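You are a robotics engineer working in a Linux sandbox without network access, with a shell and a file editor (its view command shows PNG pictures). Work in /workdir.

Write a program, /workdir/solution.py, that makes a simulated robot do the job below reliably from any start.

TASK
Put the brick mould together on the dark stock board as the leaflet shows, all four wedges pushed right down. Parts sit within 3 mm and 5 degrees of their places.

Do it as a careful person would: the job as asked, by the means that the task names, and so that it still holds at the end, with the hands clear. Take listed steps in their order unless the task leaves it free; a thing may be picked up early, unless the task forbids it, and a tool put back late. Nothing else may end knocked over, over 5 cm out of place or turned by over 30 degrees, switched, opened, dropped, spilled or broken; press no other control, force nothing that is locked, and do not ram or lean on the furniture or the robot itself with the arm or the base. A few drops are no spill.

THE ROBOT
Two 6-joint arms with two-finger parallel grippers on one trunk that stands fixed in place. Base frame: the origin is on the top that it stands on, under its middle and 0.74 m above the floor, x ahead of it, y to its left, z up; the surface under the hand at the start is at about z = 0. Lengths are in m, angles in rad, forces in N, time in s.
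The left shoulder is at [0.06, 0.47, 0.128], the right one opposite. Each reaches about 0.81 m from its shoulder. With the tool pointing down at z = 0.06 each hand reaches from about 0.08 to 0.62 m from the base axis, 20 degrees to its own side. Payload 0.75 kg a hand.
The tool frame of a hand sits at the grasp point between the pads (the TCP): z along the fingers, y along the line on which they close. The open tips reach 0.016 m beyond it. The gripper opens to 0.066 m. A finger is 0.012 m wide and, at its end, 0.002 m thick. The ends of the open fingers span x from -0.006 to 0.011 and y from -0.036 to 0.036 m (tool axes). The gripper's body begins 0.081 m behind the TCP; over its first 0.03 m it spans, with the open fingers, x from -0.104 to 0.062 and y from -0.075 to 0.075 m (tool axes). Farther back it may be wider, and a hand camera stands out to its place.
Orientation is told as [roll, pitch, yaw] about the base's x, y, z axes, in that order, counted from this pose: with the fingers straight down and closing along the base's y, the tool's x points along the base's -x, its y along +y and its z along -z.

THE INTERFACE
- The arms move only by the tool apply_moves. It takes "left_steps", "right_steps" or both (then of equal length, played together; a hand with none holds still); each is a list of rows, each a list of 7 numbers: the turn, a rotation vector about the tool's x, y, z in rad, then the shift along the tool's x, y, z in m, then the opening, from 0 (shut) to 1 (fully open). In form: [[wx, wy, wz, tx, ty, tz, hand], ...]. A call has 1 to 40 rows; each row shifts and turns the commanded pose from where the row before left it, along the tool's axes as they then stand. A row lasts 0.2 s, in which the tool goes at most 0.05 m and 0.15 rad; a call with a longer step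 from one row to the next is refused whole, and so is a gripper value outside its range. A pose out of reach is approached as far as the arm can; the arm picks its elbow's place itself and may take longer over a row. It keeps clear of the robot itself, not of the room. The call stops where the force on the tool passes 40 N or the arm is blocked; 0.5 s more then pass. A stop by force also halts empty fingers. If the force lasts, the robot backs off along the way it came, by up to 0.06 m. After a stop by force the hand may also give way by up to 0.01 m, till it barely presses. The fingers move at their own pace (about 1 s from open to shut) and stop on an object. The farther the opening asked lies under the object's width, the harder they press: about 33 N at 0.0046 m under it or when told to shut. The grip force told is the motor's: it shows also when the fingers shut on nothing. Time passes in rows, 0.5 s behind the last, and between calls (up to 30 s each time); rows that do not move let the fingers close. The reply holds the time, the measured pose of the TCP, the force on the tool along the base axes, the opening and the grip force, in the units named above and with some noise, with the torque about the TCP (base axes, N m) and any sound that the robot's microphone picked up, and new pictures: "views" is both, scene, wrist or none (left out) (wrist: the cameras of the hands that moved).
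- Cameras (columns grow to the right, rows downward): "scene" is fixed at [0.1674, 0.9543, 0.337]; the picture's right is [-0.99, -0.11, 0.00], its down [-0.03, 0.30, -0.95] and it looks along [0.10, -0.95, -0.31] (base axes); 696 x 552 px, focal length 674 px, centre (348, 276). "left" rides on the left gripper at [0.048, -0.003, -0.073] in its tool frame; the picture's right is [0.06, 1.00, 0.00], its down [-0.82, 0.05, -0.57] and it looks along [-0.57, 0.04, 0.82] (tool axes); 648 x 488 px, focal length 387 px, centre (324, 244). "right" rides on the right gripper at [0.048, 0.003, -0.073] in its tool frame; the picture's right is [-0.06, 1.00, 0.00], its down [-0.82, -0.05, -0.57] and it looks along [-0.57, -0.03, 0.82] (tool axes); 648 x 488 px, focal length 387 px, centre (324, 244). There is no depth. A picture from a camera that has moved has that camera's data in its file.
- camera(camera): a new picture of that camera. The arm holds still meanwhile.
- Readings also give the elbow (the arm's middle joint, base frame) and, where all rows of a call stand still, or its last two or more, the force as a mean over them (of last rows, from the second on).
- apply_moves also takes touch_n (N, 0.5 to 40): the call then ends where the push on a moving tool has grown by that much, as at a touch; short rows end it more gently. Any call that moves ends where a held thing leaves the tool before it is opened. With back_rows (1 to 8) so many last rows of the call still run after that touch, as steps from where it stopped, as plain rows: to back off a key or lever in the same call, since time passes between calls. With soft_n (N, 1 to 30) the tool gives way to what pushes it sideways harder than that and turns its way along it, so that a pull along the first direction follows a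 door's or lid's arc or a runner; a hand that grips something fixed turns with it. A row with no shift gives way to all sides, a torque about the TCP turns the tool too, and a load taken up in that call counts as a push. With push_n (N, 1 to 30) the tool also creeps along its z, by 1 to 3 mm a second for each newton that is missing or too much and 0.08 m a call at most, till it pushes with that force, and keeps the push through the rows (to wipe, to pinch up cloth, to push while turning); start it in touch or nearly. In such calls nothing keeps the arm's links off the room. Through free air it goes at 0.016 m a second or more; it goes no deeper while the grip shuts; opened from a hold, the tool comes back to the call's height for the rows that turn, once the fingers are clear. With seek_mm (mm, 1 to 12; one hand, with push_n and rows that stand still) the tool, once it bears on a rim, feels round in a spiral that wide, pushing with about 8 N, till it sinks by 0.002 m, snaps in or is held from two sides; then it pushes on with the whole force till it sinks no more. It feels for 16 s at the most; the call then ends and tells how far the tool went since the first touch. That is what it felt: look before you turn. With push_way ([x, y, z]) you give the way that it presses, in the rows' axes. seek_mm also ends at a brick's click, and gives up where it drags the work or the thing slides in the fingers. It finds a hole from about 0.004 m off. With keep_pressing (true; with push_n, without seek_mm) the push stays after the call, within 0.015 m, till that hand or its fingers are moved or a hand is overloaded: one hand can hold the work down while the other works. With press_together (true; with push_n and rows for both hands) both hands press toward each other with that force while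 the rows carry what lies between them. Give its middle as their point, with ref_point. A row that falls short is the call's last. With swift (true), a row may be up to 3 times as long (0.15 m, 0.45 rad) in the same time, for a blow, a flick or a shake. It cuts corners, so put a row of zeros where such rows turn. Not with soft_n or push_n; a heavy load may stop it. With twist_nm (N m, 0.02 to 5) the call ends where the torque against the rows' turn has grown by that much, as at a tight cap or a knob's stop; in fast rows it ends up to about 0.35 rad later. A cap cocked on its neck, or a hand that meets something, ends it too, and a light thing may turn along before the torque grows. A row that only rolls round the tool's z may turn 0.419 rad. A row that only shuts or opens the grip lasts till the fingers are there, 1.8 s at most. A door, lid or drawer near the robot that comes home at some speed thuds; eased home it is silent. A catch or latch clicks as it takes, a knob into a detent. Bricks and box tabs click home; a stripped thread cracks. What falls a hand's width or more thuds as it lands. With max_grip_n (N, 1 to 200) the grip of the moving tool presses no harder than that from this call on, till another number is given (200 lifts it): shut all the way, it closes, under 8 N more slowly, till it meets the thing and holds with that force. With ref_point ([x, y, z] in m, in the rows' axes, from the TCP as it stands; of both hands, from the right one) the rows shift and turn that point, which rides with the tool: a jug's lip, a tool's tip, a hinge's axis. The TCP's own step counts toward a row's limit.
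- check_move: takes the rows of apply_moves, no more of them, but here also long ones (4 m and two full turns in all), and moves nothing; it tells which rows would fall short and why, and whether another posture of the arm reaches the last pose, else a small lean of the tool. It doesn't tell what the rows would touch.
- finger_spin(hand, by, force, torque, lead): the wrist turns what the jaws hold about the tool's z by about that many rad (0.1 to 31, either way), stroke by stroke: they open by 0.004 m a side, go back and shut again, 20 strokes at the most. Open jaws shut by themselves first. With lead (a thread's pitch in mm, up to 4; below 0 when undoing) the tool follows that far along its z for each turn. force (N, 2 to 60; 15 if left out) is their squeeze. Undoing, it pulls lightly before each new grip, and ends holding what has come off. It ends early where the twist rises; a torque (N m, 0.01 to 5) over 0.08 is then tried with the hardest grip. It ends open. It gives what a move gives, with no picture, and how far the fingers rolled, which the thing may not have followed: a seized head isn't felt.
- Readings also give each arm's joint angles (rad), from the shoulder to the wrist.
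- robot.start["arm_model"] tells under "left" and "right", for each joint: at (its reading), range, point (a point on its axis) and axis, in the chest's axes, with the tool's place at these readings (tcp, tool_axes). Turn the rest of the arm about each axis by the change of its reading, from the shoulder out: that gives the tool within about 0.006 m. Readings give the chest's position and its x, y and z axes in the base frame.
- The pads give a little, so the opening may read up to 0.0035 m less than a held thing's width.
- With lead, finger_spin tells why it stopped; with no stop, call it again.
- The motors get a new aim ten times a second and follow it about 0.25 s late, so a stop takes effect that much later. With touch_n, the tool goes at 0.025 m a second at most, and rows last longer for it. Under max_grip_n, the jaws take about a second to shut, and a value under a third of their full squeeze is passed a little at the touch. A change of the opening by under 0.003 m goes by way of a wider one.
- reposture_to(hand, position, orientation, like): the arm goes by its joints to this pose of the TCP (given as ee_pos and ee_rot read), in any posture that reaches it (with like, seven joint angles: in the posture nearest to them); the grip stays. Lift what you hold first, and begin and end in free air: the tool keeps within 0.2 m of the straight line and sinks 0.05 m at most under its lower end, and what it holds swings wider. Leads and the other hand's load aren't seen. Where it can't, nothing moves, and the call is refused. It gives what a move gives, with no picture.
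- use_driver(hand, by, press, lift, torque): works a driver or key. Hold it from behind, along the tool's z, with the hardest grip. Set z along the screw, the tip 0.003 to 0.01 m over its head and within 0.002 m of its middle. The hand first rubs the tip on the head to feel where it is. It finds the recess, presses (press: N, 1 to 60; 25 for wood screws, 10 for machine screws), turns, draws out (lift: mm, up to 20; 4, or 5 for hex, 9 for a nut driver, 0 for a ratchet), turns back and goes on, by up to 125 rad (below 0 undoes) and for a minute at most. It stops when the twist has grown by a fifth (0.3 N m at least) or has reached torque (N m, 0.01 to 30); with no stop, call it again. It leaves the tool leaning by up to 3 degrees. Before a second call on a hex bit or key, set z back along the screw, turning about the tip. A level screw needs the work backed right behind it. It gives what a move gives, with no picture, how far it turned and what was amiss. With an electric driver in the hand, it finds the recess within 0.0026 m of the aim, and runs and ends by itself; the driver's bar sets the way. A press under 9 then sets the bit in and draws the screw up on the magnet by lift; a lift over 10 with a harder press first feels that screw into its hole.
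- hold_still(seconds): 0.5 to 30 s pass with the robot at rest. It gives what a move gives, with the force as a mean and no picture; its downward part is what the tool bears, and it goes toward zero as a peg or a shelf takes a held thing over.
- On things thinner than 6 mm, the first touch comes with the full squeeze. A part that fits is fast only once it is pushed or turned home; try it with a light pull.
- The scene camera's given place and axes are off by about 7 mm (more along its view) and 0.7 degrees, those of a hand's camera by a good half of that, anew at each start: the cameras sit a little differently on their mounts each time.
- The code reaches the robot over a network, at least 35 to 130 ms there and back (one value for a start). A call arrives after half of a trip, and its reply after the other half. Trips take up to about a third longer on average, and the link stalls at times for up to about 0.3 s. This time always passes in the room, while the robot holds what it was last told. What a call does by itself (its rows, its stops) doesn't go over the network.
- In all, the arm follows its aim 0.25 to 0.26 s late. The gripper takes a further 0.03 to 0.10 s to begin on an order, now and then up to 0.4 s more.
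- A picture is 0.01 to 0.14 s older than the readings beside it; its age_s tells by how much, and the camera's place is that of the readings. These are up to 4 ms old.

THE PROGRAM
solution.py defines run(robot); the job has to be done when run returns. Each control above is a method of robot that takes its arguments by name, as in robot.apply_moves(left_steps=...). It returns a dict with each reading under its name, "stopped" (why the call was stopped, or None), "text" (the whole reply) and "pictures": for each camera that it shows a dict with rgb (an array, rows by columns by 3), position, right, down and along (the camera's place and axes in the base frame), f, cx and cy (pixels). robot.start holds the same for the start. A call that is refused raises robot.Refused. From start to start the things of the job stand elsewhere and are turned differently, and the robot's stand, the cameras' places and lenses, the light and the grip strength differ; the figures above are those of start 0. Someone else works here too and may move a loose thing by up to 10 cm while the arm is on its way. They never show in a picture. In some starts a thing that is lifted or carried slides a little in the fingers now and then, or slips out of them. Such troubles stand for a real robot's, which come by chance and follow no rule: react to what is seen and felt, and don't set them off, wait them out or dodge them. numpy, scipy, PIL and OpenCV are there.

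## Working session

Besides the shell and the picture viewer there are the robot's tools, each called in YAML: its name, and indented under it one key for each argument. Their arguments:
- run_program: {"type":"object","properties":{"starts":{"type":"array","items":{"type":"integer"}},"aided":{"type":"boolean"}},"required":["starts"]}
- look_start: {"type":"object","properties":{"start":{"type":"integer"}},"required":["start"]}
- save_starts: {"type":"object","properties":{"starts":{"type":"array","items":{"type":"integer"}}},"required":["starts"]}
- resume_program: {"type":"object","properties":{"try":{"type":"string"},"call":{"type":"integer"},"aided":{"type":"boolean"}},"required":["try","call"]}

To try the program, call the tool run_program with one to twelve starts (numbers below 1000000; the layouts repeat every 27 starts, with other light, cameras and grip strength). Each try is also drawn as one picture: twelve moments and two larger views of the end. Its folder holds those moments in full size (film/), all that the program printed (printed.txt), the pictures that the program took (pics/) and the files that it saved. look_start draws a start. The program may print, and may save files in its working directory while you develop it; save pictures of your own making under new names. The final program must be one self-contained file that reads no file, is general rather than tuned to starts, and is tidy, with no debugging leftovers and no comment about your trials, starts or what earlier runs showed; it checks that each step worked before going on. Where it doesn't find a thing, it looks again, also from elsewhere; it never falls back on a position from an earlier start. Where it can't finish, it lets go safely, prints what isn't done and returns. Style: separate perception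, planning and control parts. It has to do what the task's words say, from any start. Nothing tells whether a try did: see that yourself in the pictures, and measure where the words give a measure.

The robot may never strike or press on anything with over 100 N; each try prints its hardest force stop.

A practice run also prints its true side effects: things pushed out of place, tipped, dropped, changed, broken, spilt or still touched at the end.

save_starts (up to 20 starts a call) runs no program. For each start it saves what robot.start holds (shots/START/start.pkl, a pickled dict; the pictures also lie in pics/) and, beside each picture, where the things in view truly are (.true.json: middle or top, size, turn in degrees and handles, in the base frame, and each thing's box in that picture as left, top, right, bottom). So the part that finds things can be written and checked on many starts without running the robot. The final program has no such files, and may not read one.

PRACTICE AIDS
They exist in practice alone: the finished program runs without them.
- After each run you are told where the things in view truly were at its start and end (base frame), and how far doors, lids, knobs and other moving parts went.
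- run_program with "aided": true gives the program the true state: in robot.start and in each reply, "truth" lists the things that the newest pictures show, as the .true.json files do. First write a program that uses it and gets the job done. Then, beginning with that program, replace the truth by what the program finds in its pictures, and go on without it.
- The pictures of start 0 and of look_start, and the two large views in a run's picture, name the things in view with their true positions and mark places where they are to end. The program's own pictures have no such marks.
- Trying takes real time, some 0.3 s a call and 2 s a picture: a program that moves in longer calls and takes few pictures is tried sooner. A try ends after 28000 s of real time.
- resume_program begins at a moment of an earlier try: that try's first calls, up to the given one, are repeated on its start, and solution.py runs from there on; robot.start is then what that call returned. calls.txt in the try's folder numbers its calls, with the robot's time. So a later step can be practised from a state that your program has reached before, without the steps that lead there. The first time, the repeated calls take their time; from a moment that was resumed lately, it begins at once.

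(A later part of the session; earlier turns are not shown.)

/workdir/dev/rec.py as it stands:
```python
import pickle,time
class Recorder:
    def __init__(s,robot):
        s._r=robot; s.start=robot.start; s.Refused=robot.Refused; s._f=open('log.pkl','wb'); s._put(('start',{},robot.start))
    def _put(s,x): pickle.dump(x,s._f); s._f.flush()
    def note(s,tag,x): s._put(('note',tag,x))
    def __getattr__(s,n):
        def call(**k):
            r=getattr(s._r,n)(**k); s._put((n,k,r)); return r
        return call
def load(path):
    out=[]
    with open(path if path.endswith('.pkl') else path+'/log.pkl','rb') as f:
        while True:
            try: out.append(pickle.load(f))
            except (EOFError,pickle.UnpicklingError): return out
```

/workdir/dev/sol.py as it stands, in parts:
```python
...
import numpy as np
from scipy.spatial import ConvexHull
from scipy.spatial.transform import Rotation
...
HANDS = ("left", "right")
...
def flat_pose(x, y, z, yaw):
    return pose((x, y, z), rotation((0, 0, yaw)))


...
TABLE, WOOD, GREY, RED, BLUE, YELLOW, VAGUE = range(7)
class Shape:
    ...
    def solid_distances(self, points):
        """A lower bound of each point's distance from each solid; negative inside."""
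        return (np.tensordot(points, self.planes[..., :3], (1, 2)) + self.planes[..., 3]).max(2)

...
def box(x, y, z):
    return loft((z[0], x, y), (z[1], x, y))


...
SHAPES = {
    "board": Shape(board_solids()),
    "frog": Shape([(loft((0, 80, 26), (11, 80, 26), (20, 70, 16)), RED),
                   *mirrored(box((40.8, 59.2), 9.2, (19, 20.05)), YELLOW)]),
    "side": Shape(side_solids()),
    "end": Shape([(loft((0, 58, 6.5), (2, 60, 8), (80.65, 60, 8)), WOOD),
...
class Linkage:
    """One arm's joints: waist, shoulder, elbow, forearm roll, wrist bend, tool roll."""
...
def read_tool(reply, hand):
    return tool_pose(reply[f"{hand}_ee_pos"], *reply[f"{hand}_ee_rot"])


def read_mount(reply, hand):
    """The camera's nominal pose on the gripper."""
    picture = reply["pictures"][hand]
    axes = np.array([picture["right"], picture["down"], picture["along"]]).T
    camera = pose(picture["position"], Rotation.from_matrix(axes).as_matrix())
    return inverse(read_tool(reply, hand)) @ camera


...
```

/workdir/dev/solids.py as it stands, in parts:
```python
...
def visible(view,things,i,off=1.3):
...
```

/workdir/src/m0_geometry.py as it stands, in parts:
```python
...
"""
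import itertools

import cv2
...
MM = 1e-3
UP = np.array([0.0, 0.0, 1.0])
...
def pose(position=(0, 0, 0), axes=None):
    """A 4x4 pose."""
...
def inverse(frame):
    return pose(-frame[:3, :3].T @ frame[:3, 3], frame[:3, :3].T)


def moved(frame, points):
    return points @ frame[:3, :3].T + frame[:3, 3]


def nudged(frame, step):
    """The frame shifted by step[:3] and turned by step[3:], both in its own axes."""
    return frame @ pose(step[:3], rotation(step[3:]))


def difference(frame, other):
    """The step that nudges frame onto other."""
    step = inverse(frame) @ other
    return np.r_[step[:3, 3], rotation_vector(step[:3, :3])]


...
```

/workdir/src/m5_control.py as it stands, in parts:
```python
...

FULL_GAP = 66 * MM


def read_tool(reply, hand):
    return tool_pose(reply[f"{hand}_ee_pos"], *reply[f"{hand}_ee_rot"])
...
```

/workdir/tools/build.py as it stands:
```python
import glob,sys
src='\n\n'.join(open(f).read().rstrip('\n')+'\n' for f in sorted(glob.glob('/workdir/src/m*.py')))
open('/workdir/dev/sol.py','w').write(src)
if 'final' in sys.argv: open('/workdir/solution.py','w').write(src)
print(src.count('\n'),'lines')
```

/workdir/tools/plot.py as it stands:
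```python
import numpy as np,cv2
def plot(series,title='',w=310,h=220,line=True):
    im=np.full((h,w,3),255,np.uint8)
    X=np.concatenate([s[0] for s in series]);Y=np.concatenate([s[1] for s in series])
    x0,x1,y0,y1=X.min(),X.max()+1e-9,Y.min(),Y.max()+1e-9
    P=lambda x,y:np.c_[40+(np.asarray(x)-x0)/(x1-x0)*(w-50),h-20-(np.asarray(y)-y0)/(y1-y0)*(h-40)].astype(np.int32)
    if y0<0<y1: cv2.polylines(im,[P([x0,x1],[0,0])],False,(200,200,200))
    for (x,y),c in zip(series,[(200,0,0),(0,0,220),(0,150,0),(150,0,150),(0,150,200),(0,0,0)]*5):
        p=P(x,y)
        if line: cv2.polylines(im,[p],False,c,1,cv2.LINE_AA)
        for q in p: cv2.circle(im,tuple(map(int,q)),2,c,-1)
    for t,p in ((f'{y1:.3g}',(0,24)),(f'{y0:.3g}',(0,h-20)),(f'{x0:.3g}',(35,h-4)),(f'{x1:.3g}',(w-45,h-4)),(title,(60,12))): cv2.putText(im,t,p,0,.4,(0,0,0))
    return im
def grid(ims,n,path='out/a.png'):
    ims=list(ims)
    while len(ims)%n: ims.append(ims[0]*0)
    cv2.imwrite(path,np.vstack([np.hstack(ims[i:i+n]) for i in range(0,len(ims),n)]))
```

```bash
cd /workdir; cat > src/m2b_hand.py <<'EOF'
FULL_GAP = 66 * MM
PAD = np.array([2.9, 0, 16.5]) * MM

# One finger in the tool's axes, in millimetres, with y counted outwards from its pad.
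FINGER_TIP = [(-2.0, 0, 16.4), (7.74, 0.12, 16.7), (7.6, 1.73, 17.4)]
FINGER_OUTLINE = [(FINGER_TIP[0], (-22.55, 5.76, -40), np.linspace(0.04, 0.98, 30)),
                  (FINGER_TIP[1], FINGER_TIP[0], np.linspace(0.15, 0.85, 8)),
                  ((14.24, 15.55, -15), FINGER_TIP[2], np.linspace(0.25, 0.96, 20)),
                  (FINGER_TIP[2], FINGER_TIP[1], np.array([0.4, 0.6]))]
FINGER_HULLS = [[*FINGER_TIP, (18.3, 24.1, -35), (-33.5, 8.8, -70), (0, 45, -60)],
                [(21.5, 5, -39.5), (21.5, 26, -38.5), (15, 38, -41), (-33.5, 8.8, -70), (0, 45, -60)]]
HAND_HULLS = [box((-130, 65), 75, (-200, -81)) * MM, box((30, 75), 25, (-100, -60)) * MM]


def on_fingers(corners, gap):
    """Points of one finger, in the tool's axes on each of the two."""
    points = np.array(corners) * MM + (0, gap / 2, 0)
    return [points, points * (1, -1, 1)]


def finger_hulls(gap):
    return [points for corners in FINGER_HULLS for points in on_fingers(corners, gap)]
EOF
cat > src/m3a_calibration.py <<'EOF'
# ======================================================================================
# Perception: calibration, pictures, fitting solids to edges, finding things
# ======================================================================================


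class Calibration:
    """Where a hand and its camera truly are in the posture that the motors report.

    The values are a shift and a turn of the arm's foot, an offset for each joint and a scale of the
    focal length. The slop is what the newest picture showed of the tool's pose beyond them.
    """

    SPREAD = np.r_[[4 * MM] * 3, [0.012] * 3, [0.03] * 6, 0.003]

    def __init__(self, linkage, mount):
        self.linkage, self.mount = linkage, mount
        self.values = np.zeros(len(self.SPREAD))
        self.slop = np.zeros(6)
        self.colour_cast = np.zeros(2, np.float32)

    def _foot(self, values):
        shoulder = pose(self.linkage.shoulder)
        return nudged(shoulder, values[:6]) @ inverse(shoulder)

    def model(self, q, values):
        return self._foot(values) @ self.linkage.tool(q + values[6:12])

    def slopes(self, q):
        """How the tool moves, in its own axes, with each of the values."""
        tool = self.model(q, self.values)
        return np.array([difference(tool, self.model(q, self.values + change)) / 1e-5
                         for change in np.eye(len(self.values)) * 1e-5]).T

    def tool(self, q):
        return nudged(self.model(q, self.values), self.slop)

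    def joints(self, tool):
        bare = inverse(self._foot(self.values)) @ tool @ inverse(nudged(np.eye(4), self.slop))
        return self.linkage.joints(bare) - self.values[6:12]
EOF
cat > src/m3b_view.py <<'EOF'
CHROMA = np.float32([(-0.22, -0.22), (0.3, -0.5), (0, -0.02), (0.95, -0.3), (-0.5, 0.42), (0.17, -1.5)])
CHROMA_SPREAD = np.float32([(0.09, 0.09), (0.11, 0.2), (0.08, 0.1), (0.25, 0.25), (0.2, 0.2), (0.14, 0.38)])


def chroma(rgb):
    logs = np.log(np.asarray(rgb, np.float32) + 6)
    return logs[..., ::2] - logs[..., 1:2]


def colour_shares(chromas):
    """How likely each pixel is to show each of the colours TABLE to YELLOW."""
    misses = [((chromas[..., 0] - mean[0]) / spread[0]) ** 2 + ((chromas[..., 1] - mean[1]) / spread[1]) ** 2
              for mean, spread in zip(CHROMA, CHROMA_SPREAD)]
    odds = np.exp(0.5 * (np.min(misses, axis=0) - misses))
    return odds / odds.sum(0)


def colour_cast(pictures):
    """A camera's tint, told from the green of the table, which fills most of these pictures."""
    chromas = np.vstack([chroma(cv2.blur(picture["rgb"], (5, 5))[::6, ::6]).reshape(-1, 2)
                         for picture in pictures])
    green = CHROMA[TABLE]
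    for radius in (0.2, 0.12, 0.08, 0.08):
        green = chromas[np.linalg.norm(chromas - green, axis=1) < radius].mean(0)
    return green - CHROMA[TABLE]


def across(image, pixels, normals, offsets):
    """The image along a short line across each edge, smoothed along the edge."""
    grid = (pixels[:, None] + offsets[:, None] * normals[:, None]).astype(np.float32)
    along = (normals[:, None, ::-1] * (1, -1)).astype(np.float32)
    return sum(cv2.remap(image, grid + step * along, None, cv2.INTER_LINEAR,
                         borderMode=cv2.BORDER_REPLICATE) for step in (-1.5, -0.5, 0.5, 1.5)) / 4


def peak_offsets(slopes, best, offsets):
    """Where each row of slopes peaks near its best column, to a fraction of a column."""
    a, b, c = (slopes[np.arange(len(best)), best + k] for k in (-1, 0, 1))
    part = np.clip(0.5 * (a - c) / np.minimum(a - 2 * b + c, -1e-6), -0.5, 0.5)
    return offsets[best] + part * (offsets[1] - offsets[0])


def levers(frame, points, gradients):
    """How a measure with these gradients at these points changes as the frame is nudged."""
    local = gradients @ frame[:3, :3]
    return np.hstack([local, np.cross(moved(inverse(frame), points), local)])


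def robust_step(slopes, misses, weights, scales, known, spread):
    """The step that best cancels the misses, discounting wild ones and keeping known + step small."""
    step, prior = np.zeros(len(known)), spread ** -2.0
    for _ in range(5):
        weighted = slopes.T * (weights / (1 + ((misses - slopes @ step) / scales) ** 2) ** 2)
        step = np.linalg.solve(weighted @ slopes + np.diag(prior), weighted @ misses - prior * known)
    return step


class Pinhole:
    def __init__(self, picture, frame):
        self.frame, self.focal = frame, picture["f"]
        self.centre = np.array([picture["cx"], picture["cy"]]) - 0.5

    def project(self, points):
        local = (points - self.frame[:3, 3]) @ self.frame[:3, :3]
        return local[:, :2] / np.maximum(local[:, 2:], 1e-3) * self.focal + self.centre, local[:, 2]

    def rays(self, pixels):
        return np.c_[(pixels - self.centre) / self.focal, np.ones(len(pixels))] @ self.frame[:3, :3].T

    def normals(self, points, ways):
        """Each edge's normal in the picture, and how little it is foreshortened."""
        pixels, depth = self.project(points)
        along = self.project(points + ways * MM)[0] - pixels
        length = np.linalg.norm(along, axis=1) + 1e-9
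        return along[:, ::-1] * (-1, 1) / length[:, None], length * depth / (self.focal * MM)

    def gradients(self, points, normals):
        """By how many pixels each point's picture moves along its normal as the point moves."""
        pixels, depth = self.project(points)
        local = np.c_[normals * self.focal, -(normals * (pixels - self.centre)).sum(1)]
        return local / depth[:, None] @ self.frame[:3, :3].T


def find_mount(pictures, gap, nominal):
    """The camera's true pose on its gripper, from the fingers' outline in the pictures' mean."""
    grey = np.mean([picture["rgb"].mean(2) for picture in pictures], axis=0).astype(np.float32)
    points, ways = [], []
    for first, last, shares in FINGER_OUTLINE:
        for sign, (a, b) in zip((1, -1), on_fingers([first, last], gap)):
            points += [a + share * (b - a) for share in shares]
            ways += [sign * (b - a) / np.linalg.norm(b - a)] * len(shares)
    points, ways, step = np.array(points), np.array(ways), np.zeros(6)
    for reach in (40, 30, 20, 12, 8, 4, 3, 2):
        camera = Pinhole(pictures[0], nudged(nominal, step))
        pixels, normals = camera.project(points)[0], camera.normals(points, ways)[0]
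        offsets = np.arange(-reach - 3, reach + 3.1, 0.5)
        lines = across(grey, pixels, normals, offsets)
        rise = np.roll(lines, -2, 1) - np.roll(lines, 2, 1)
        best = 5 + (rise * (np.roll(lines, 4, 1) < 85))[:, 5:-5].argmax(1)
        seen = (rise[np.arange(len(best)), best] > 12) & (pixels > 4).all(1) & (
            pixels < np.array(grey.shape[::-1]) - 5).all(1)
        scale = max(0.7, reach / 3)
        step += robust_step(-levers(camera.frame, points, camera.gradients(points, normals)),
                            peak_offsets(rise, best, offsets), seen / scale ** 2, scale, step,
                            np.array([3 * MM, 3 * MM, 5 * MM, 0.004, 0.004, 0.004]))
    return nudged(nominal, step)


class View(Pinhole):
    """A hand camera's picture, placed by the posture in which it was taken."""

    def __init__(self, picture, calibration, q, gap):
        super().__init__(picture, calibration.mount)
        self.calibration, self.q, self.slop = calibration, q, calibration.slop.copy()
        self.nominal_focal = self.focal
        self.rgb = picture["rgb"].astype(np.float32)
        self.hidden = np.zeros(self.rgb.shape[:2], np.uint8)
        self.hidden[[0, 1, -2, -1]] = self.hidden[:, [0, 1, -2, -1]] = 1
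        self.hidden[int(0.91 * len(self.hidden)):] = 1
        self.hide(finger_hulls(gap), 9)
        self.place()

    def place(self):
        values = self.calibration.values
        self.tool = nudged(self.calibration.model(self.q, values), self.slop)
        self.frame = self.tool @ self.calibration.mount
        self.focal = self.nominal_focal * (1 + values[-1])

    def hide(self, hulls, rim):
        """Leaves the convex hulls of these sets of points out of the picture."""
        for points in hulls:
            pixels, depth = self.project(points)
            if (depth > 0.002).sum() >= 3:
                outline = cv2.convexHull(np.clip(pixels[depth > 0.002], -2e4, 2e4).astype(np.int32))
                cv2.fillConvexPoly(self.hidden, outline, 1)
                cv2.polylines(self.hidden, [outline], True, 1, rim)

    def shows(self, pixels):
        height, width = self.hidden.shape
        return self.hidden[np.clip(pixels[..., 1] + 0.5, 0, height - 1).astype(int),
                           np.clip(pixels[..., 0] + 0.5, 0, width - 1).astype(int)] == 0

    def colours(self, rgb):
        return colour_shares(chroma(rgb) - self.calibration.colour_cast)

    @functools.cached_property
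    def colour_maps(self):
        """Each colour's share in each pixel, at half size."""
        return self.colours(cv2.resize(self.rgb, None, fx=0.5, fy=0.5, interpolation=cv2.INTER_AREA))

    def cast(self, things, pixels):
        """What each pixel should show: depth, (thing, solid, face), colour and surface normal."""
        rays, eye = self.rays(pixels), self.frame[:3, 3]
        depth = eye[2] / np.maximum(-rays[:, 2], 1e-3) + MM
        owners, colours = np.full((len(rays), 3), -1), np.full(len(rays), TABLE)
        normals = np.tile(UP, (len(rays), 1))
        for index, thing in enumerate(things):
            axes = thing.pose[:3, :3]
            far, solid, face = thing.shape.cast((eye - thing.pose[:3, 3]) @ axes, rays @ axes)
            met = np.nonzero(far < depth)[0]
            depth[met], colours[met] = far[met], thing.shape.colours[solid[met]]
            owners[met] = np.c_[np.full(len(met), index), solid[met], face[met]]
            normals[met] = thing.shape.planes[solid[met], face[met], :3] @ axes.T
        return depth, owners, colours, normals


class Edges:
    """Points on the edges of the wanted things that a view should show among all the things."""

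    def __init__(self, view, things, wanted):
        points, ways, owners = (np.concatenate(part) for part in zip(
            *[self._facing(view, thing, things.index(thing)) for thing in wanted]))
        pixels, depth = view.project(points)
        normals, length = view.normals(points, ways)
        flanks = np.vstack([pixels - 1.3 * normals, pixels + 1.3 * normals])
        far, met, colours, facing = (part.reshape(2, len(points), *part.shape[1:])
                                     for part in view.cast(things, flanks))
        own = (met[..., :2] == owners[:, :2]).all(2) & (met[..., 2:] == owners[:, 2:]).any(2)
        spots = view.frame[:3, 3] + view.rays(flanks).reshape(2, -1, 3) * far[..., None]
        joined = np.abs(((spots - points) * facing).sum(2)) < 0.1 * MM
        seamless = joined.all(0) & ((facing[0] * facing[1]).sum(1) > 0.9) & (colours[0] == colours[1])
        keep = (own.any(0) & (joined | (far > depth - 0.1 * MM)).all(0) & ~seamless
                & (colours != VAGUE).all(0) & (length > 0.25))
        self.view, self.points, self.pixels = view, points[keep], pixels[keep]
        self.normals, self.depth, self.colours = normals[keep], depth[keep], colours[:, keep]
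        self.thing = owners[keep, 0]

    @staticmethod
    def _facing(view, thing, index):
        shape = thing.shape
        points = moved(thing.pose, shape.edge_points)
        pixels, depth = view.project(points)
        eye = moved(inverse(thing.pose), view.frame[:3, 3])
        faces = shape.planes[shape.edge_owners[:, :1], shape.edge_owners[:, 1:]]
        keep = (depth > 0.02) & view.shows(pixels) & (faces @ np.r_[eye, 1] > 0).any(1)
        return (points[keep], shape.edge_ways[keep] @ thing.pose[:3, :3].T,
                np.c_[np.full(keep.sum(), index), shape.edge_owners[keep]])

    def search(self, reach):
        """How far along its normal each edge lies in the picture, and how sure that is."""
        if not len(self.points):
            return np.zeros((2, 0))
        fine = 2 if reach <= 4 else 1
        flank = int(2.5 * fine)
        offsets = np.arange(-reach * fine - flank, reach * fine + flank + 1) / fine
        lines = across(self.view.rgb, self.pixels, self.normals, offsets)
        change = np.roll(lines, -fine, 1) - np.roll(lines, fine, 1)
        slopes = np.sqrt((change ** 2).sum(2) / (lines.mean(2) + 20))
        shown = self.view.shows(self.pixels[:, None] + offsets[:, None] * self.normals[:, None])
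        rows, shares = np.arange(len(lines)), self.view.colours(lines) + 0.03
        before, after = (shares[colour, rows] * shown for colour in self.colours)
        middle = slice(flank, -flank)
        peaks = ((slopes >= np.roll(slopes, 1, 1)) & (slopes > np.roll(slopes, -1, 1)))[:, middle]
        scores = (peaks * np.minimum(slopes[:, middle], 4) * before[:, :-2 * flank] * after[:, 2 * flank:]
                  * np.exp(-0.5 * (offsets[middle] / reach) ** 2))
        sure = np.clip((scores.max(1) - 0.5) / 1.5, 0, 1)
        return peak_offsets(slopes, scores.argmax(1) + flank, offsets), sure

    def trust(self, reach):
        """An edge between two colours counts for more than a crease within one."""
        return np.where(self.colours[0] != self.colours[1], 1, 0.5 if reach <= 4 else 0.1)
EOF
cat > src/m3c_fit.py <<'EOF'
class Thing:
    def __init__(self, kind, frame):
        self.kind, self.shape, self.pose = kind, SHAPES[kind], frame

    @property
    def centre(self):
        return moved(self.pose, (self.shape.low + self.shape.high) / 2)

    @property
    def outline(self):
        return moved(self.pose, self.shape.outline)

    def distance(self, points, far=0.06):
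        return self.shape.distance(moved(inverse(self.pose), points), far)


def spreads(shift, turn):
    """Six spreads from millimetres and degrees, each one number or three."""
    return np.r_[np.broadcast_to(shift, 3) * MM, np.radians(np.broadcast_to(turn, 3))]


STANDING = spreads((15, 15, 0.1), (0.05, 0.05, 15))
TUMBLED = spreads((15, 15, 5), (6, 6, 15))
STEADY_ARM = spreads(0.8, 0.15)


class Unknown:
    """A thing whose pose may differ from the present one by these spreads about a pivot.

    The pivot is the thing's middle with the base's axes or, if the thing is carried by the hand
    whose view is given, the point between the pads with the tool's axes.
    """

    def __init__(self, thing, spread, carrier=None):
        self.thing, self.spread, self.carrier, self.step = thing, spread, carrier, np.zeros(6)
        self.anchor = pose(PAD if carrier else thing.centre)
        self.offset = inverse(self.pivot) @ thing.pose

    @property
    def pivot(self):
        return nudged(self.carrier.tool @ self.anchor if self.carrier else self.anchor, self.step)

    def place(self):
        self.thing.pose = self.pivot @ self.offset


def fit(views, things, unknowns, reaches, landmarks=(), slop=None, calibrate=False):
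    """Moves the unknown things, and the cameras by their slop, till the edges match the pictures.

    The search for each edge narrows through the reaches, in pixels. Landmarks stay where they are.
    """
    calibrations = list(dict.fromkeys(view.calibration for view in views)) if calibrate else []
    blocks = ([(unknown, unknown.step, 0, unknown.spread) for unknown in unknowns]
              + [(view, view.slop, view.slop.copy(), slop) for view in views if slop is not None]
              + [(calibration, calibration.values, 0, calibration.SPREAD) for calibration in calibrations])
    ends = np.cumsum([len(values) for _, values, _, _ in blocks])
    columns = {owner: slice(end - len(values), end) for (owner, values, _, _), end in zip(blocks, ends)}
    wanted = [unknown.thing for unknown in unknowns] + list(landmarks)
    for reach in reaches:
        rows = [fit_rows(Edges(view, things, wanted), things, unknowns, columns, ends[-1], reach)
                for view in views]
        step = robust_step(*(np.concatenate(part) for part in zip(*rows)),
                           np.concatenate([values - mean for _, values, mean, _ in blocks]),
                           np.concatenate([spread for _, _, _, spread in blocks]))
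        for owner, values, _, _ in blocks:
            values += step[columns[owner]]
        for moving in (*views, *unknowns):
            moving.place()


def fit_rows(edges, things, unknowns, columns, width, reach):
    """One view's share of a fit: slopes, misses, weights and the scale of a tolerable miss."""
    view = edges.view
    misses, sure = edges.search(reach)
    gradients = view.gradients(edges.points, edges.normals)
    slopes = np.zeros((len(misses), width))
    by_tool = -levers(view.tool, edges.points, gradients)
    if view in columns:
        slopes[:, columns[view]] = by_tool
    if view.calibration in columns:
        by_value = by_tool @ view.calibration.slopes(view.q)
        by_value[:, -1] = ((edges.pixels - view.centre) * edges.normals).sum(1)
        slopes[:, columns[view.calibration]] = by_value
    for unknown in unknowns:
        own = edges.thing == things.index(unknown.thing)
        slopes[own, columns[unknown]] = levers(unknown.pivot, edges.points[own], gradients[own])
        if unknown.carrier in columns:
            slopes[own, columns[unknown.carrier]] += levers(
                unknown.carrier.tool, edges.points[own], gradients[own])
    scales = np.maximum(np.hypot(0.7, 0.25 * MM * view.focal / edges.depth), reach / 2.5)
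    found = sure > 0
    weights = sure * edges.trust(reach) / scales ** 2
    return slopes[found], misses[found], weights[found], scales[found]


def support(views, things, thing):
    """The share of a thing's edges that the pictures bear out, and how many should be visible."""
    borne = total = 0.0
    for view in views:
        edges = Edges(view, things, [thing])
        misses, sure = edges.search(3)
        near = np.abs(misses) < np.hypot(1.2, 0.5 * MM * view.focal / edges.depth)
        borne += (np.minimum(2 * sure, 1) * near) @ edges.trust(9)
        total += edges.trust(9).sum()
    return borne / (total + 3), total
EOF
python3 - <<'EOF'
import re
s=open('/workdir/src/m0_geometry.py').read()
s=s.replace("import itertools\n","import functools\nimport itertools\n")
open('/workdir/src/m0_geometry.py','w').write(s)
s=open('/workdir/src/m5_control.py').read()
s=s.replace("FULL_GAP = 66 * MM\n\n\n","\n")
open('/workdir/src/m5_control.py','w').write(s)
EOF
mv src/m2_linkage.py src/m2a_linkage.py
python3 tools/build.py
python3 - <<'EOF'
import sys; sys.path.insert(0,'/workdir/dev')
from rec import load
L=load('/workdir/runs/010_start14')
for n,k,r in L[:8]: print(n,{a:(len(b) if hasattr(b,'__len__') else b) for a,b in k.items()} if isinstance(k,dict) else k,list(r.keys())[:40], list(r.get('pictures',{}).keys()))
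print(L[0][2]['truth'][:3])
print([ (t['name']) for t in L[0][2]['truth']])
import json
print(json.load(open('/workdir/shots/14/pics/000_scene.true.json'))['things'])
EOF
```

```text
731 lines
start {} ['stopped', 'text', 't', 'left_ee_pos', 'left_ee_rot', 'left_ft_force', 'left_moment', 'left_finger_gap', 'left_grip_force', 'left_joint angles', 'left_elbow', 'right_ee_pos', 'right_ee_rot', 'right_ft_force', 'right_moment', 'right_finger_gap', 'right_grip_force', 'right_joint angles', 'right_elbow', 'chest position', 'chest axes', 'truth', 'pictures', 'arm_model'] ['scene', 'right', 'left']
apply_moves {'left_steps': 16, 'right_steps': 16} ['stopped', 'text', 't', 'left_ee_pos', 'left_ee_rot', 'left_ft_force', 'left_moment', 'left_finger_gap', 'left_grip_force', 'left_joint angles', 'left_elbow', 'right_ee_pos', 'right_ee_rot', 'right_ft_force', 'right_moment', 'right_finger_gap', 'right_grip_force', 'right_joint angles', 'right_elbow', "left joints allow a turn about the tool's z of", "right joints allow a turn about the tool's z of", 'chest position', 'chest axes', 'truth', 'pictures'] []
note survey ['hand', 'old', 'goal', 'q', 'lag', 'aim', 'way'] []
note survey ['hand', 'old', 'goal', 'q', 'lag', 'aim', 'way'] []
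camera {'camera': 4} ['stopped', 'text', 'taken', 'truth', 'pictures'] ['left']
camera {'camera': 5} ['stopped', 'text', 'taken', 'truth', 'pictures'] ['right']
apply_moves {'left_steps': 26, 'right_steps': 26} ['stopped', 'text', 't', 'left_ee_pos', 'left_ee_rot', 'left_ft_force', 'left_moment', 'left_finger_gap', 'left_grip_force', 'left_joint angles', 'left_elbow', 'right_ee_pos', 'right_ee_rot', 'right_ft_force', 'right_moment', 'right_finger_gap', 'right_grip_force', 'right_joint angles', 'right_elbow', "left joints allow a turn about the tool's z of", "right joints allow a turn about the tool's z of", 'chest position', 'chest axes', 'truth', 'pictures'] []
note survey ['hand', 'old', 'goal', 'q', 'lag', 'aim', 'way'] []
[{'name': 'frog block', 'centre': [0.492, -0.043, 0.01], 'size': [0.16, 0.052, 0.02], 'yaw': -110.0, 'tilt': 0, 'foot_top_z': [0.0, 0.02]}, {'name': 'mould side', 'centre': [0.357, 0.212, 0.041], 'size': [0.35, 0.018, 0.082], 'yaw': 2.0, 'tilt': 0, 'foot_top_z': [0.0, 0.082]}, {'name': 'mould end', 'centre': [0.174, 0.278, 0.041], 'size': [0.016, 0.12, 0.082], 'yaw': -119.0, 'tilt': 0, 'foot_top_z': [0.0, 0.082]}]
['frog block', 'mould side', 'mould end', 'steel yoke', 'wedge', 'wedge', 'mould side', 'mould end', 'steel yoke', 'wedge', 'wedge', 'wedge holder', 'wedge holder', 'leaflet']
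[{'name': 'frog block', 'centre': [0.492, -0.043, 0.01], 'size': [0.16, 0.052, 0.02], 'yaw': -110.0, 'tilt': 0, 'foot_top_z': [0.0, 0.02], 'box': [292, 152, 375, 196]}, {'name': 'mould side', 'centre': [0.357, 0.212, 0.041], 'size': [0.35, 0.018, 0.082], 'yaw': 2.0, 'tilt': 0, 'foot_top_z': [0.0, 0.082], 'box': [192, 150, 221, 337]}, {'name': 'mould end', 'centre': [0.174, 0.278, 0.041], 'size': [0.016, 0.12, 0.082], 'yaw': -119.0, 'tilt': 0, 'foot_top_z': [0.0, 0.082], 'box': [149, 307, 197, 374]}, {'name': 'steel yoke', 'centre': [0.347, 0.453, 0.022], 'size': [0.023, 0.183, 0.043], 'yaw': 46.0, 'tilt': 0, 'foot_top_z': [0.0, 0.043], 'box': [42, 220, 125, 293]}, {'name': 'wedge', 'centre': [0.449, 0.353, 0.036], 'size': [0.02, 0.02, 0.062], 'yaw': 158.0, 'tilt': 7, 'foot_top_z': [0.004, 0.068], 'box': [120, 193, 137, 208]}, {'name': 'wedge', 'centre': [0.269, 0.321, 0.031], 'size': [0.02, 0.02, 0.062], 'yaw': -31.0, 'tilt': 0, 'foot_top_z': [0.0, 0.062], 'box': [140, 284, 158, 300]}, {'name': 'mould side', 'centre': [0.357, -0.268, 0.041], 'size': [0.35, 0.018, 0.082], 'yaw': 177.0, 'tilt': 0, 'foot_top_z': [0.0, 0.082], 'box': [443, 131, 471, 317]}, {'name': 'mould end', 'centre': [0.137, -0.191, 0.041], 'size': [0.016, 0.12, 0.082], 'yaw': -87.0, 'tilt': 0, 'foot_top_z': [0.0, 0.082], 'box': [417, 304, 441, 375]}, {'name': 'steel yoke', 'centre': [0.56, -0.452, 0.022], 'size': [0.023, 0.183, 0.043], 'yaw': 166.0, 'tilt': 0, 'foot_top_z': [0.0, 0.043], 'box': [497, 111, 579, 140]}, {'name': 'wedge', 'centre': [0.244, -0.368, 0.031], 'size': [0.02, 0.02, 0.062], 'yaw': 117.0, 'tilt': 0, 'foot_top_z': [0.0, 0.062], 'box': [507, 267, 524, 283]}, {'name': 'wedge', 'centre': [0.544, -0.319, 0.031], 'size': [0.02, 0.02, 0.062], 'yaw': -165.0, 'tilt': 0, 'foot_top_z': [0.0,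 0.062], 'box': [463, 122, 474, 135]}, {'name': 'wedge holder', 'centre': [0.41, -0.355, 0.024], 'size': [0.099, 0.044, 0.048], 'yaw': -90.0, 'tilt': 0, 'foot_top_z': [0.0, 0.048], 'box': [466, 182, 524, 214]}, {'name': 'wedge holder', 'centre': [0.434, 0.298, 0.024], 'size': [0.099, 0.044, 0.048], 'yaw': -108.0, 'tilt': 0, 'foot_top_z': [0.0, 0.048], 'box': [132, 191, 175, 222]}, {'name': 'leaflet', 'centre': [0.666, -0.03, 0.133], 'size': [0.42, 0.193, 0.265], 'yaw': -90.0, 'tilt': 0, 'foot_top_z': [0.0, 0.265], 'box': [191, 0, 434, 147]}]
```

```bash
cd /workdir; cat > src/m3d_find.py <<'EOF'
CELL = 5 * MM


class Template:
    """Points that show a resting thing's colours from above, and points beside it that do not."""

    def __init__(self, kind, rest, period, stride=1):
        self.kind, self.rest = kind, rest
        shape, corners = SHAPES[kind], moved(rest, SHAPES[kind].corners)
        reach = np.linalg.norm(corners[:, :2], axis=1).max()
        self.yaws = np.linspace(0, period, int(period * reach / (1.2 * CELL * stride)) + 1, endpoint=False)
        ticks = np.arange(-reach - 4 * CELL * stride, reach + 4 * CELL * stride, CELL * stride)
        spots = np.array([(x, y, 0) for x in ticks - ticks.mean() for y in ticks - ticks.mean()])
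        eye = UP * 50
        depth, solid, _ = shape.cast(moved(inverse(rest), eye), (spots - eye) @ rest[:3, :3])
        on = np.isfinite(depth)
        tops = eye + (spots[on] - eye) * depth[on, None]
        colours = np.minimum(shape.colours[solid[on]], YELLOW)
        under = shape.solid_distances(moved(inverse(rest), tops - 13 * MM * UP))
        solid_under = under.min(1) < 0
        self.points = np.vstack([tops - MM * UP, tops[solid_under] - 13 * MM * UP])
        self.colours = np.r_[colours, np.minimum(shape.colours[under.argmin(1)[solid_under]], YELLOW)]
        gaps, nearest = cKDTree(tops[:, :2]).query(spots[:, :2])
        ring = (gaps > 1.9 * CELL * stride) & (gaps < 3.1 * CELL * stride)
        self.ring = np.c_[spots[ring, :2], tops[nearest[ring], 2] - MM]
        self.ring_colours = colours[nearest[ring]]
        self.middle = np.linalg.norm(tops[:, :2], axis=1).argmin()


class Evidence:
    """For each colour and each cell of a box over the table, how well the views agree on it."""

    def __init__(self, views, low, high, cell=CELL):
        self.low, self.cell = np.array(low), cell
        self.size = np.ceil((np.array(high) - low) / cell).astype(int) + 1
        self.cells = np.indices(self.size).reshape(3, -1).T
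        points = self.low + self.cells * cell
        total, count = np.full((6, len(points)), 0.3 * np.log(0.1), np.float32), np.full(len(points), 0.3)
        for view in views:
            pixels, depth = view.project(points)
            seen = np.nonzero((depth > 0.04) & view.shows(pixels))[0]
            column, row = ((pixels[seen] + 0.5) / 2).astype(int).T
            shares = view.colour_maps
            logs = np.log(0.04 + 0.71 * shares + 0.25 * (1 - shares[TABLE]))
            weight = np.minimum(1, (0.5 / depth[seen]) ** 3)
            total[:, seen] += logs[:, row, column] * weight
            count[seen] += weight
        self.values = np.exp(total / count).reshape(6, *self.size)

    def _mean(self, places, points, colours, yaw):
        steps = moved(flat_pose(0, 0, -self.low[2], yaw), points) / self.cell
        x, y, z = (np.clip(places[:, None, k] + steps[:, k].round().astype(int), 0, self.size[k] - 1)
                   for k in range(3))
        return self.values[colours, x, y, z].mean(1)

    def candidates(self, template, count):
        """The likeliest poses of a template, the best first."""
        middle = template.points[template.middle]
        level = min(round((middle[2] - self.low[2]) / self.cell), self.size[2] - 1)
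        near = cv2.dilate(self.values[template.colours[template.middle], :, :, level], np.ones((3, 3)))
        places = np.argwhere(near > 0.35)
        places = np.c_[places, np.zeros(len(places), int)]
        inner, outer = (slice(None, None, len(points) // 150 | 1) for points in (template.points, template.ring))
        scores = np.array([self._mean(places, template.points[inner], template.colours[inner], yaw)
                           - self._mean(places, template.ring[outer], template.ring_colours[outer], yaw)
                           for yaw in template.yaws])
        best, spots, found = scores.max(0), self.low + places * self.cell, []
        while len(found) < count and best.max(initial=0) > 0.1:
            k = best.argmax()
            found.append((best[k], flat_pose(*spots[k, :2], 0, template.yaws[scores[:, k].argmax()])
                          @ template.rest))
            best[np.linalg.norm(spots - spots[k], axis=1) < 0.025] = 0
        return found
EOF
sed -i 's/from scipy.spatial import ConvexHull/from scipy.spatial import ConvexHull, cKDTree/' src/m0_geometry.py
python3 tools/build.py
cat > tools/off.py <<'EOF'
import sys,time,pickle,json; sys.path.insert(0,'/workdir/dev'); sys.path.insert(0,'/workdir/tools')
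from sol import *
from rec import load
from plot import grid,plot
np.set_printoptions(precision=3,suppress=True,linewidth=170)
KIND={'frog block':('frog',0),'mould side':('side',180),'mould end':('end',90),'steel yoke':('yoke',90),'wedge':('wedge',0),'wedge holder':('holder',0),'leaflet':('leaflet',0)}
def truth(S):
    out=[]
    import glob
    for f in glob.glob(f'/workdir/shots/{S%27}/pics/000_*.true.json'):
        for t in json.load(open(f))['things']:
            if t['name'] in KIND and not any(o['centre']==t['centre'] for o in out): out.append(t)
    return out
def survey_log(d,n=7):
    L=load(d); st=L[0][2]; shots={h:[] for h in HANDS}; last=None
    for name,k,r in L[1:]:
        if name=='apply_moves': last=r
        if name=='camera' and not last['stopped']:
            h=k['camera']
            if len(shots[h])<n: shots[h].append((r['pictures'][h],last))
    views=[]; cal={}
    for h in HANDS:
        link=Linkage(st['arm_model'][h],np.array(st['chest position'])); P=[p for p,r in shots[h]]
        nom=read_mount(st,h); c=cal[h]=Calibration(link,find_mount(P,shots[h][0][1][h+'_finger_gap'],nom)); c.colour_cast=colour_cast(P); c.nom=nom
        for p,r in shots[h]:
            v=View(p,c,link.joints(read_tool(r,h)),r[h+'_finger_gap']); v.hand=h; views.append(v)
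    return st,cal,views
def draw(v,things,sc=1,wanted=None):
    im=np.clip(v.rgb[:,:,::-1]*np.where(v.hidden[...,None],.6,1),0,255).astype(np.uint8)
    im=cv2.resize(im,None,fx=sc,fy=sc,interpolation=cv2.INTER_CUBIC if sc>1 else cv2.INTER_AREA).copy()
    if things:
        e=Edges(v,things,wanted or things); off,w=e.search(3)
        for u,o,ww in zip(e.pixels,off,w):
            cv2.circle(im,tuple(((u+.5)*sc*4-2).round().astype(int)),3,(0,255,0) if ww>.1 and abs(o)<1 else (0,255,255) if ww>.1 else (255,0,255),-1,cv2.LINE_AA,2)
    return im
LOGS=[f'/workdir/runs/010_start{s}' for s in (0,2,10,14,16,20,24,7,21,5,3,9)]
EOF
cat > tools/t_board.py <<'EOF'
from off import *
T=Template('board',np.eye(4),0,stride=2)
for d in LOGS:
    t0=time.time(); st,cal,views=survey_log(d); t1=time.time()
    print(d[-8:],len(views),[ (difference(c.nom,c.mount)*1e3).round(1) for c in cal.values()],[c.colour_cast.round(2) for c in cal.values()])
    E=Evidence(views,(0.1,-.45,.01),(.6,.45,.04),.01); C=E.candidates(T,3); t2=time.time()
    b=Thing('board',C[0][1]); print('  ',[(round(float(s),2),p[:2,3]) for s,p in C])
    V=[v for v in views if len(Edges(v,[b],[b]).points)>100]
    u=Unknown(b,spreads((30,30,.1),.01))
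    fit(V,[b],[u],(40,30,20,14,8,5,3,2),slop=STEADY_ARM,calibrate=True)
    print('  ',b.pose[:3,3],[round(support([v],[b],b)[0],2) for v in V],'t',round(t1-t0,1),round(t2-t1,1),round(time.time()-t2,1))
EOF
export OMP_NUM_THREADS=1 OPENBLAS_NUM_THREADS=1; cd tools; python3 t_board.py
```

```text
806 lines
0_start0 14 [array([ 1.6,  0.4,  5.3, -2.1, -1.1, -0.3]), array([-0.8,  0.3, -5.2, -0.3, -3.3, -3.1])] [array([0.04, 0.08], dtype=float32), array([0.1 , 0.05], dtype=float32)]
   [(0.42, array([ 0.39, -0.05])), (0.38, array([ 0.39, -0.02])), (0.32, array([ 0.38, -0.08]))]
   [ 0.38 -0.03 -0.  ] [np.float64(0.77), np.float64(0.8), np.float64(0.84), np.float64(0.62), np.float64(0.65), np.float64(0.61), np.float64(0.91), np.float64(0.76), np.float64(0.74), np.float64(0.61), np.float64(0.6), np.float64(0.71)] t 0.8 0.3 5.6
0_start2 14 [array([  0.6,   0.4,   0.4,  -0.6,   0.6, -11.5]), array([ 0.7,  1.2, -0.6, -3.9, -8. , -1.8])] [array([0.08, 0.08], dtype=float32), array([0.1 , 0.02], dtype=float32)]
   [(0.37, array([ 0.34, -0.02])), (0.31, array([ 0.35, -0.05])), (0.27, array([ 0.35, -0.08]))]
   [ 0.334 -0.028 -0.   ] [np.float64(0.84), np.float64(0.84), np.float64(0.85), np.float64(0.73), np.float64(0.67), np.float64(0.61), np.float64(0.92), np.float64(0.86), np.float64(0.84), np.float64(0.68), np.float64(0.51), np.float64(0.55), np.float64(0.59)] t 0.7 0.4 6.6
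_start10 14 [array([ 0.9, -3.6, -1. , -1. ,  2.2,  1.8]), array([ 0.6,  2.5,  6.2,  1.2, -0.4,  0.1])] [array([0.07, 0.04], dtype=float32), array([0.12, 0.03], dtype=float32)]
   [(0.38, array([0.39, 0.08])), (0.26, array([0.39, 0.03])), (0.26, array([0.42, 0.08]))]
   [ 0.376  0.07  -0.   ] [np.float64(0.63), np.float64(0.8), np.float64(0.84), np.float64(0.86), np.float64(0.63), np.float64(0.62), np.float64(0.14), np.float64(0.8), np.float64(0.8), np.float64(0.68), np.float64(0.56), np.float64(0.56), np.float64(0.5)] t 0.4 0.3 6.9
_start14 14 [array([-1.9, -1.8,  2.2,  5.6,  3.4,  2.8]), array([-0.1,  2.6,  2.3, -1.7,  1.1, -0.8])] [array([0.09, 0.04], dtype=float32), array([0.09, 0.07], dtype=float32)]
   [(0.42, array([ 0.33, -0.03])), (0.32, array([ 0.3 , -0.03])), (0.27, array([ 0.33, -0.06]))]
   [ 0.329 -0.033 -0.   ] [np.float64(0.89), np.float64(0.9), np.float64(0.91), np.float64(0.75), np.float64(0.72), np.float64(0.65), np.float64(0.71), np.float64(0.87), np.float64(0.8), np.float64(0.68), np.float64(0.26), np.float64(0.21), np.float64(0.32)] t 0.3 0.2 5.9
_start16 14 [array([-5.7,  1.7, -2.1, -1.1, -0.6, -6.1]), array([-2.7, -0.7, -6.5, -0.6,  2. ,  3.9])] [array([ 0.14, -0.01], dtype=float32), array([0.1 , 0.03], dtype=float32)]
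   [(0.37, array([ 0.38, -0.14])), (0.3, array([ 0.35, -0.14])), (0.21, array([ 0.39, -0.09]))]
   [ 0.383 -0.127 -0.   ] [np.float64(0.81), np.float64(0.81), np.float64(0.83), np.float64(0.58), np.float64(0.55), np.float64(0.63), np.float64(0.68), np.float64(0.85), np.float64(0.88), np.float64(0.82), np.float64(0.53), np.float64(0.56), np.float64(0.31)] t 0.4 0.2 5.7
_start20 14 [array([ 0.4, -3.7, -3.2,  0.5, -2.1, -5.7]), array([-3.3, -2.3, -3.7,  3.6, -1. ,  7.3])] [array([0.12, 0.03], dtype=float32), array([ 0.1, -0. ], dtype=float32)]
   [(0.33, array([0.32, 0.14])), (0.27, array([0.32, 0.07])), (0.26, array([0.32, 0.17]))]
   [ 0.331  0.117 -0.   ] [np.float64(0.79), np.float64(0.84), np.float64(0.8), np.float64(0.86), np.float64(0.6), np.float64(0.65), np.float64(0.5), np.float64(0.65), np.float64(0.51), np.float64(0.43), np.float64(0.34), np.float64(0.23), np.float64(0.41)] t 0.4 0.3 5.7
_start24 14 [array([-4.4, -0.6,  3.8,  0.7, -1. , -2.3]), array([-3.4, -1. ,  0.1, -0.8, -7.2,  3.6])] [array([0.08, 0.05], dtype=float32), array([0.03, 0.09], dtype=float32)]
   [(0.37, array([0.38, 0.02])), (0.31, array([0.4 , 0.04])), (0.22, array([0.37, 0.05]))]
   [0.379 0.014 0.   ] [np.float64(0.9), np.float64(0.87), np.float64(0.85), np.float64(0.88), np.float64(0.64), np.float64(0.66), np.float64(0.64), np.float64(0.88), np.float64(0.89), np.float64(0.74), np.float64(0.2), np.float64(0.24)] t 0.5 0.3 6.0
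0_start7 14 [array([ 0.9, -3.5, -2. , -6.2,  2. , -1.8]), array([ 1.7,  0.3,  4.5,  4.8, -5.2,  0.4])] [array([0.07, 0.04], dtype=float32), array([0.08, 0.06], dtype=float32)]
   [(0.35, array([ 0.38, -0.12])), (0.26, array([ 0.38, -0.17])), (0.25, array([ 0.41, -0.12]))]
   [ 0.383 -0.131  0.   ] [np.float64(0.8), np.float64(0.73), np.float64(0.75), np.float64(0.7), np.float64(0.65), np.float64(0.78), np.float64(0.9), np.float64(0.87), np.float64(0.76), np.float64(0.57), np.float64(0.66), np.float64(0.42)] t 0.4 0.2 5.3
_start21 14 [array([-1.8, -1. , -2.1,  3.7,  7.2, -1.9]), array([ 1.4,  4.1, -5.5,  4.2, -1.1, -3.9])] [array([0.11, 0.03], dtype=float32), array([0.12, 0.03], dtype=float32)]
   [(0.34, array([ 0.39, -0.13])), (0.3, array([ 0.39, -0.1 ])), (0.26, array([ 0.39, -0.22]))]
   [ 0.377 -0.112 -0.   ] [np.float64(0.37), np.float64(0.37), np.float64(0.35), np.float64(0.4), np.float64(0.42), np.float64(0.82), np.float64(0.82), np.float64(0.8), np.float64(0.69), np.float64(0.48), np.float64(0.57), np.float64(0.37)] t 0.4 0.2 5.3
0_start5 14 [array([ -3.9,   0.8, -11.3,  -1.2,   4.7,  -0.6]), array([ 6. ,  2.3, -4.2,  1.5, -0.6, -3.7])] [array([0.07, 0.03], dtype=float32), array([0.13, 0.01], dtype=float32)]
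   [(0.34, array([ 0.35, -0.05])), (0.3, array([ 0.34, -0.02])), (0.25, array([0.34, 0.05]))]
   [ 0.333 -0.029 -0.   ] [np.float64(0.81), np.float64(0.83), np.float64(0.84), np.float64(0.72), np.float64(0.7), np.float64(0.63), np.float64(0.78), np.float64(0.83), np.float64(0.77), np.float64(0.68), np.float64(0.45), np.float64(0.55), np.float64(0.54)] t 0.4 0.3 6.7
0_start3 14 [array([-0.4, -0.9, -0.9, -0.1,  5.4, -7.8]), array([-1.2,  7.2,  1.5, -1.4, -3.1, -0.4])] [array([0.07, 0.05], dtype=float32), array([0.09, 0.05], dtype=float32)]
   [(0.36, array([0.39, 0.07])), (0.3, array([0.39, 0.  ])), (0.29, array([0.39, 0.1 ]))]
   [ 0.382  0.071 -0.   ] [np.float64(0.87), np.float64(0.9), np.float64(0.86), np.float64(0.92), np.float64(0.72), np.float64(0.74), np.float64(0.74), np.float64(0.75), np.float64(0.61), np.float64(0.6), np.float64(0.67), np.float64(0.52)] t 0.4 0.3 6.1
0_start9 14 [array([-1.5,  0.7,  6. , -4.3, -2.9,  0.5]), array([ 3.2,  4.3,  4.9, -4. , -5.6,  7.1])] [array([0.09, 0.02], dtype=float32), array([0.11, 0.01], dtype=float32)]
   [(0.42, array([ 0.31, -0.04])), (0.34, array([ 0.31, -0.07])), (0.33, array([ 0.32, -0.01]))]
   [ 0.332 -0.029 -0.   ] [np.float64(0.78), np.float64(0.79), np.float64(0.81), np.float64(0.74), np.float64(0.59), np.float64(0.69), np.float64(0.88), np.float64(0.85), np.float64(0.8), np.float64(0.68), np.float64(0.59), np.float64(0.57), np.float64(0.56)] t 0.4 0.3 6.8
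```

```bash
cd /workdir/tools; export OMP_NUM_THREADS=1 OPENBLAS_NUM_THREADS=1; cat > t_b2.py <<'EOF'
from off import *
T=Template('board',np.eye(4),0,stride=2)
ims=[]
for d,idx in ((LOGS[8],(0,2,4)),(LOGS[3],(11,12,13))):
    st,cal,views=survey_log(d)
    E=Evidence(views,(0.1,-.45,.01),(.6,.45,.04),.01); C=E.candidates(T,3)
    b=Thing('board',C[0][1])
    V=[v for v in views if len(Edges(v,[b],[b]).points)>100]
    ims+=[draw(views[i],[b],.7) for i in idx]
    u=Unknown(b,spreads((30,30,.1),.01))
    fit(V,[b],[u],(40,30,20,14,8,5,3,2),slop=STEADY_ARM,calibrate=True)
    for v in views: v.place()
    ims+=[draw(views[i],[b],.7) for i in idx]
    print([c.values*1e3 for c in cal.values()])
grid(ims,3,'/workdir/out/a.png')
EOF
python3 t_b2.py
```

```text
[array([ -2.203, -15.73 ,   6.123,  -1.759,   4.503,  -0.614,  -3.832,  14.713,   8.745,  27.958,  11.71 ,  -7.992,   2.795]), array([ 2.397, 15.215,  1.203,  7.491, -4.928, -1.479, -9.184,  0.428, 19.517, 42.474, 17.675, -8.952, -1.247])]
[array([ 0.885, -1.968,  2.336,  4.216, 11.232,  0.796,  4.985, -8.303,  5.996,  0.051, 14.166,  9.56 , -1.736]), array([ -0.916,   2.202,  -1.841,  20.03 , -28.846,   0.248,   1.565,  30.995,  -4.026, -39.142,  -1.531,  14.983,  -1.179])]
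```

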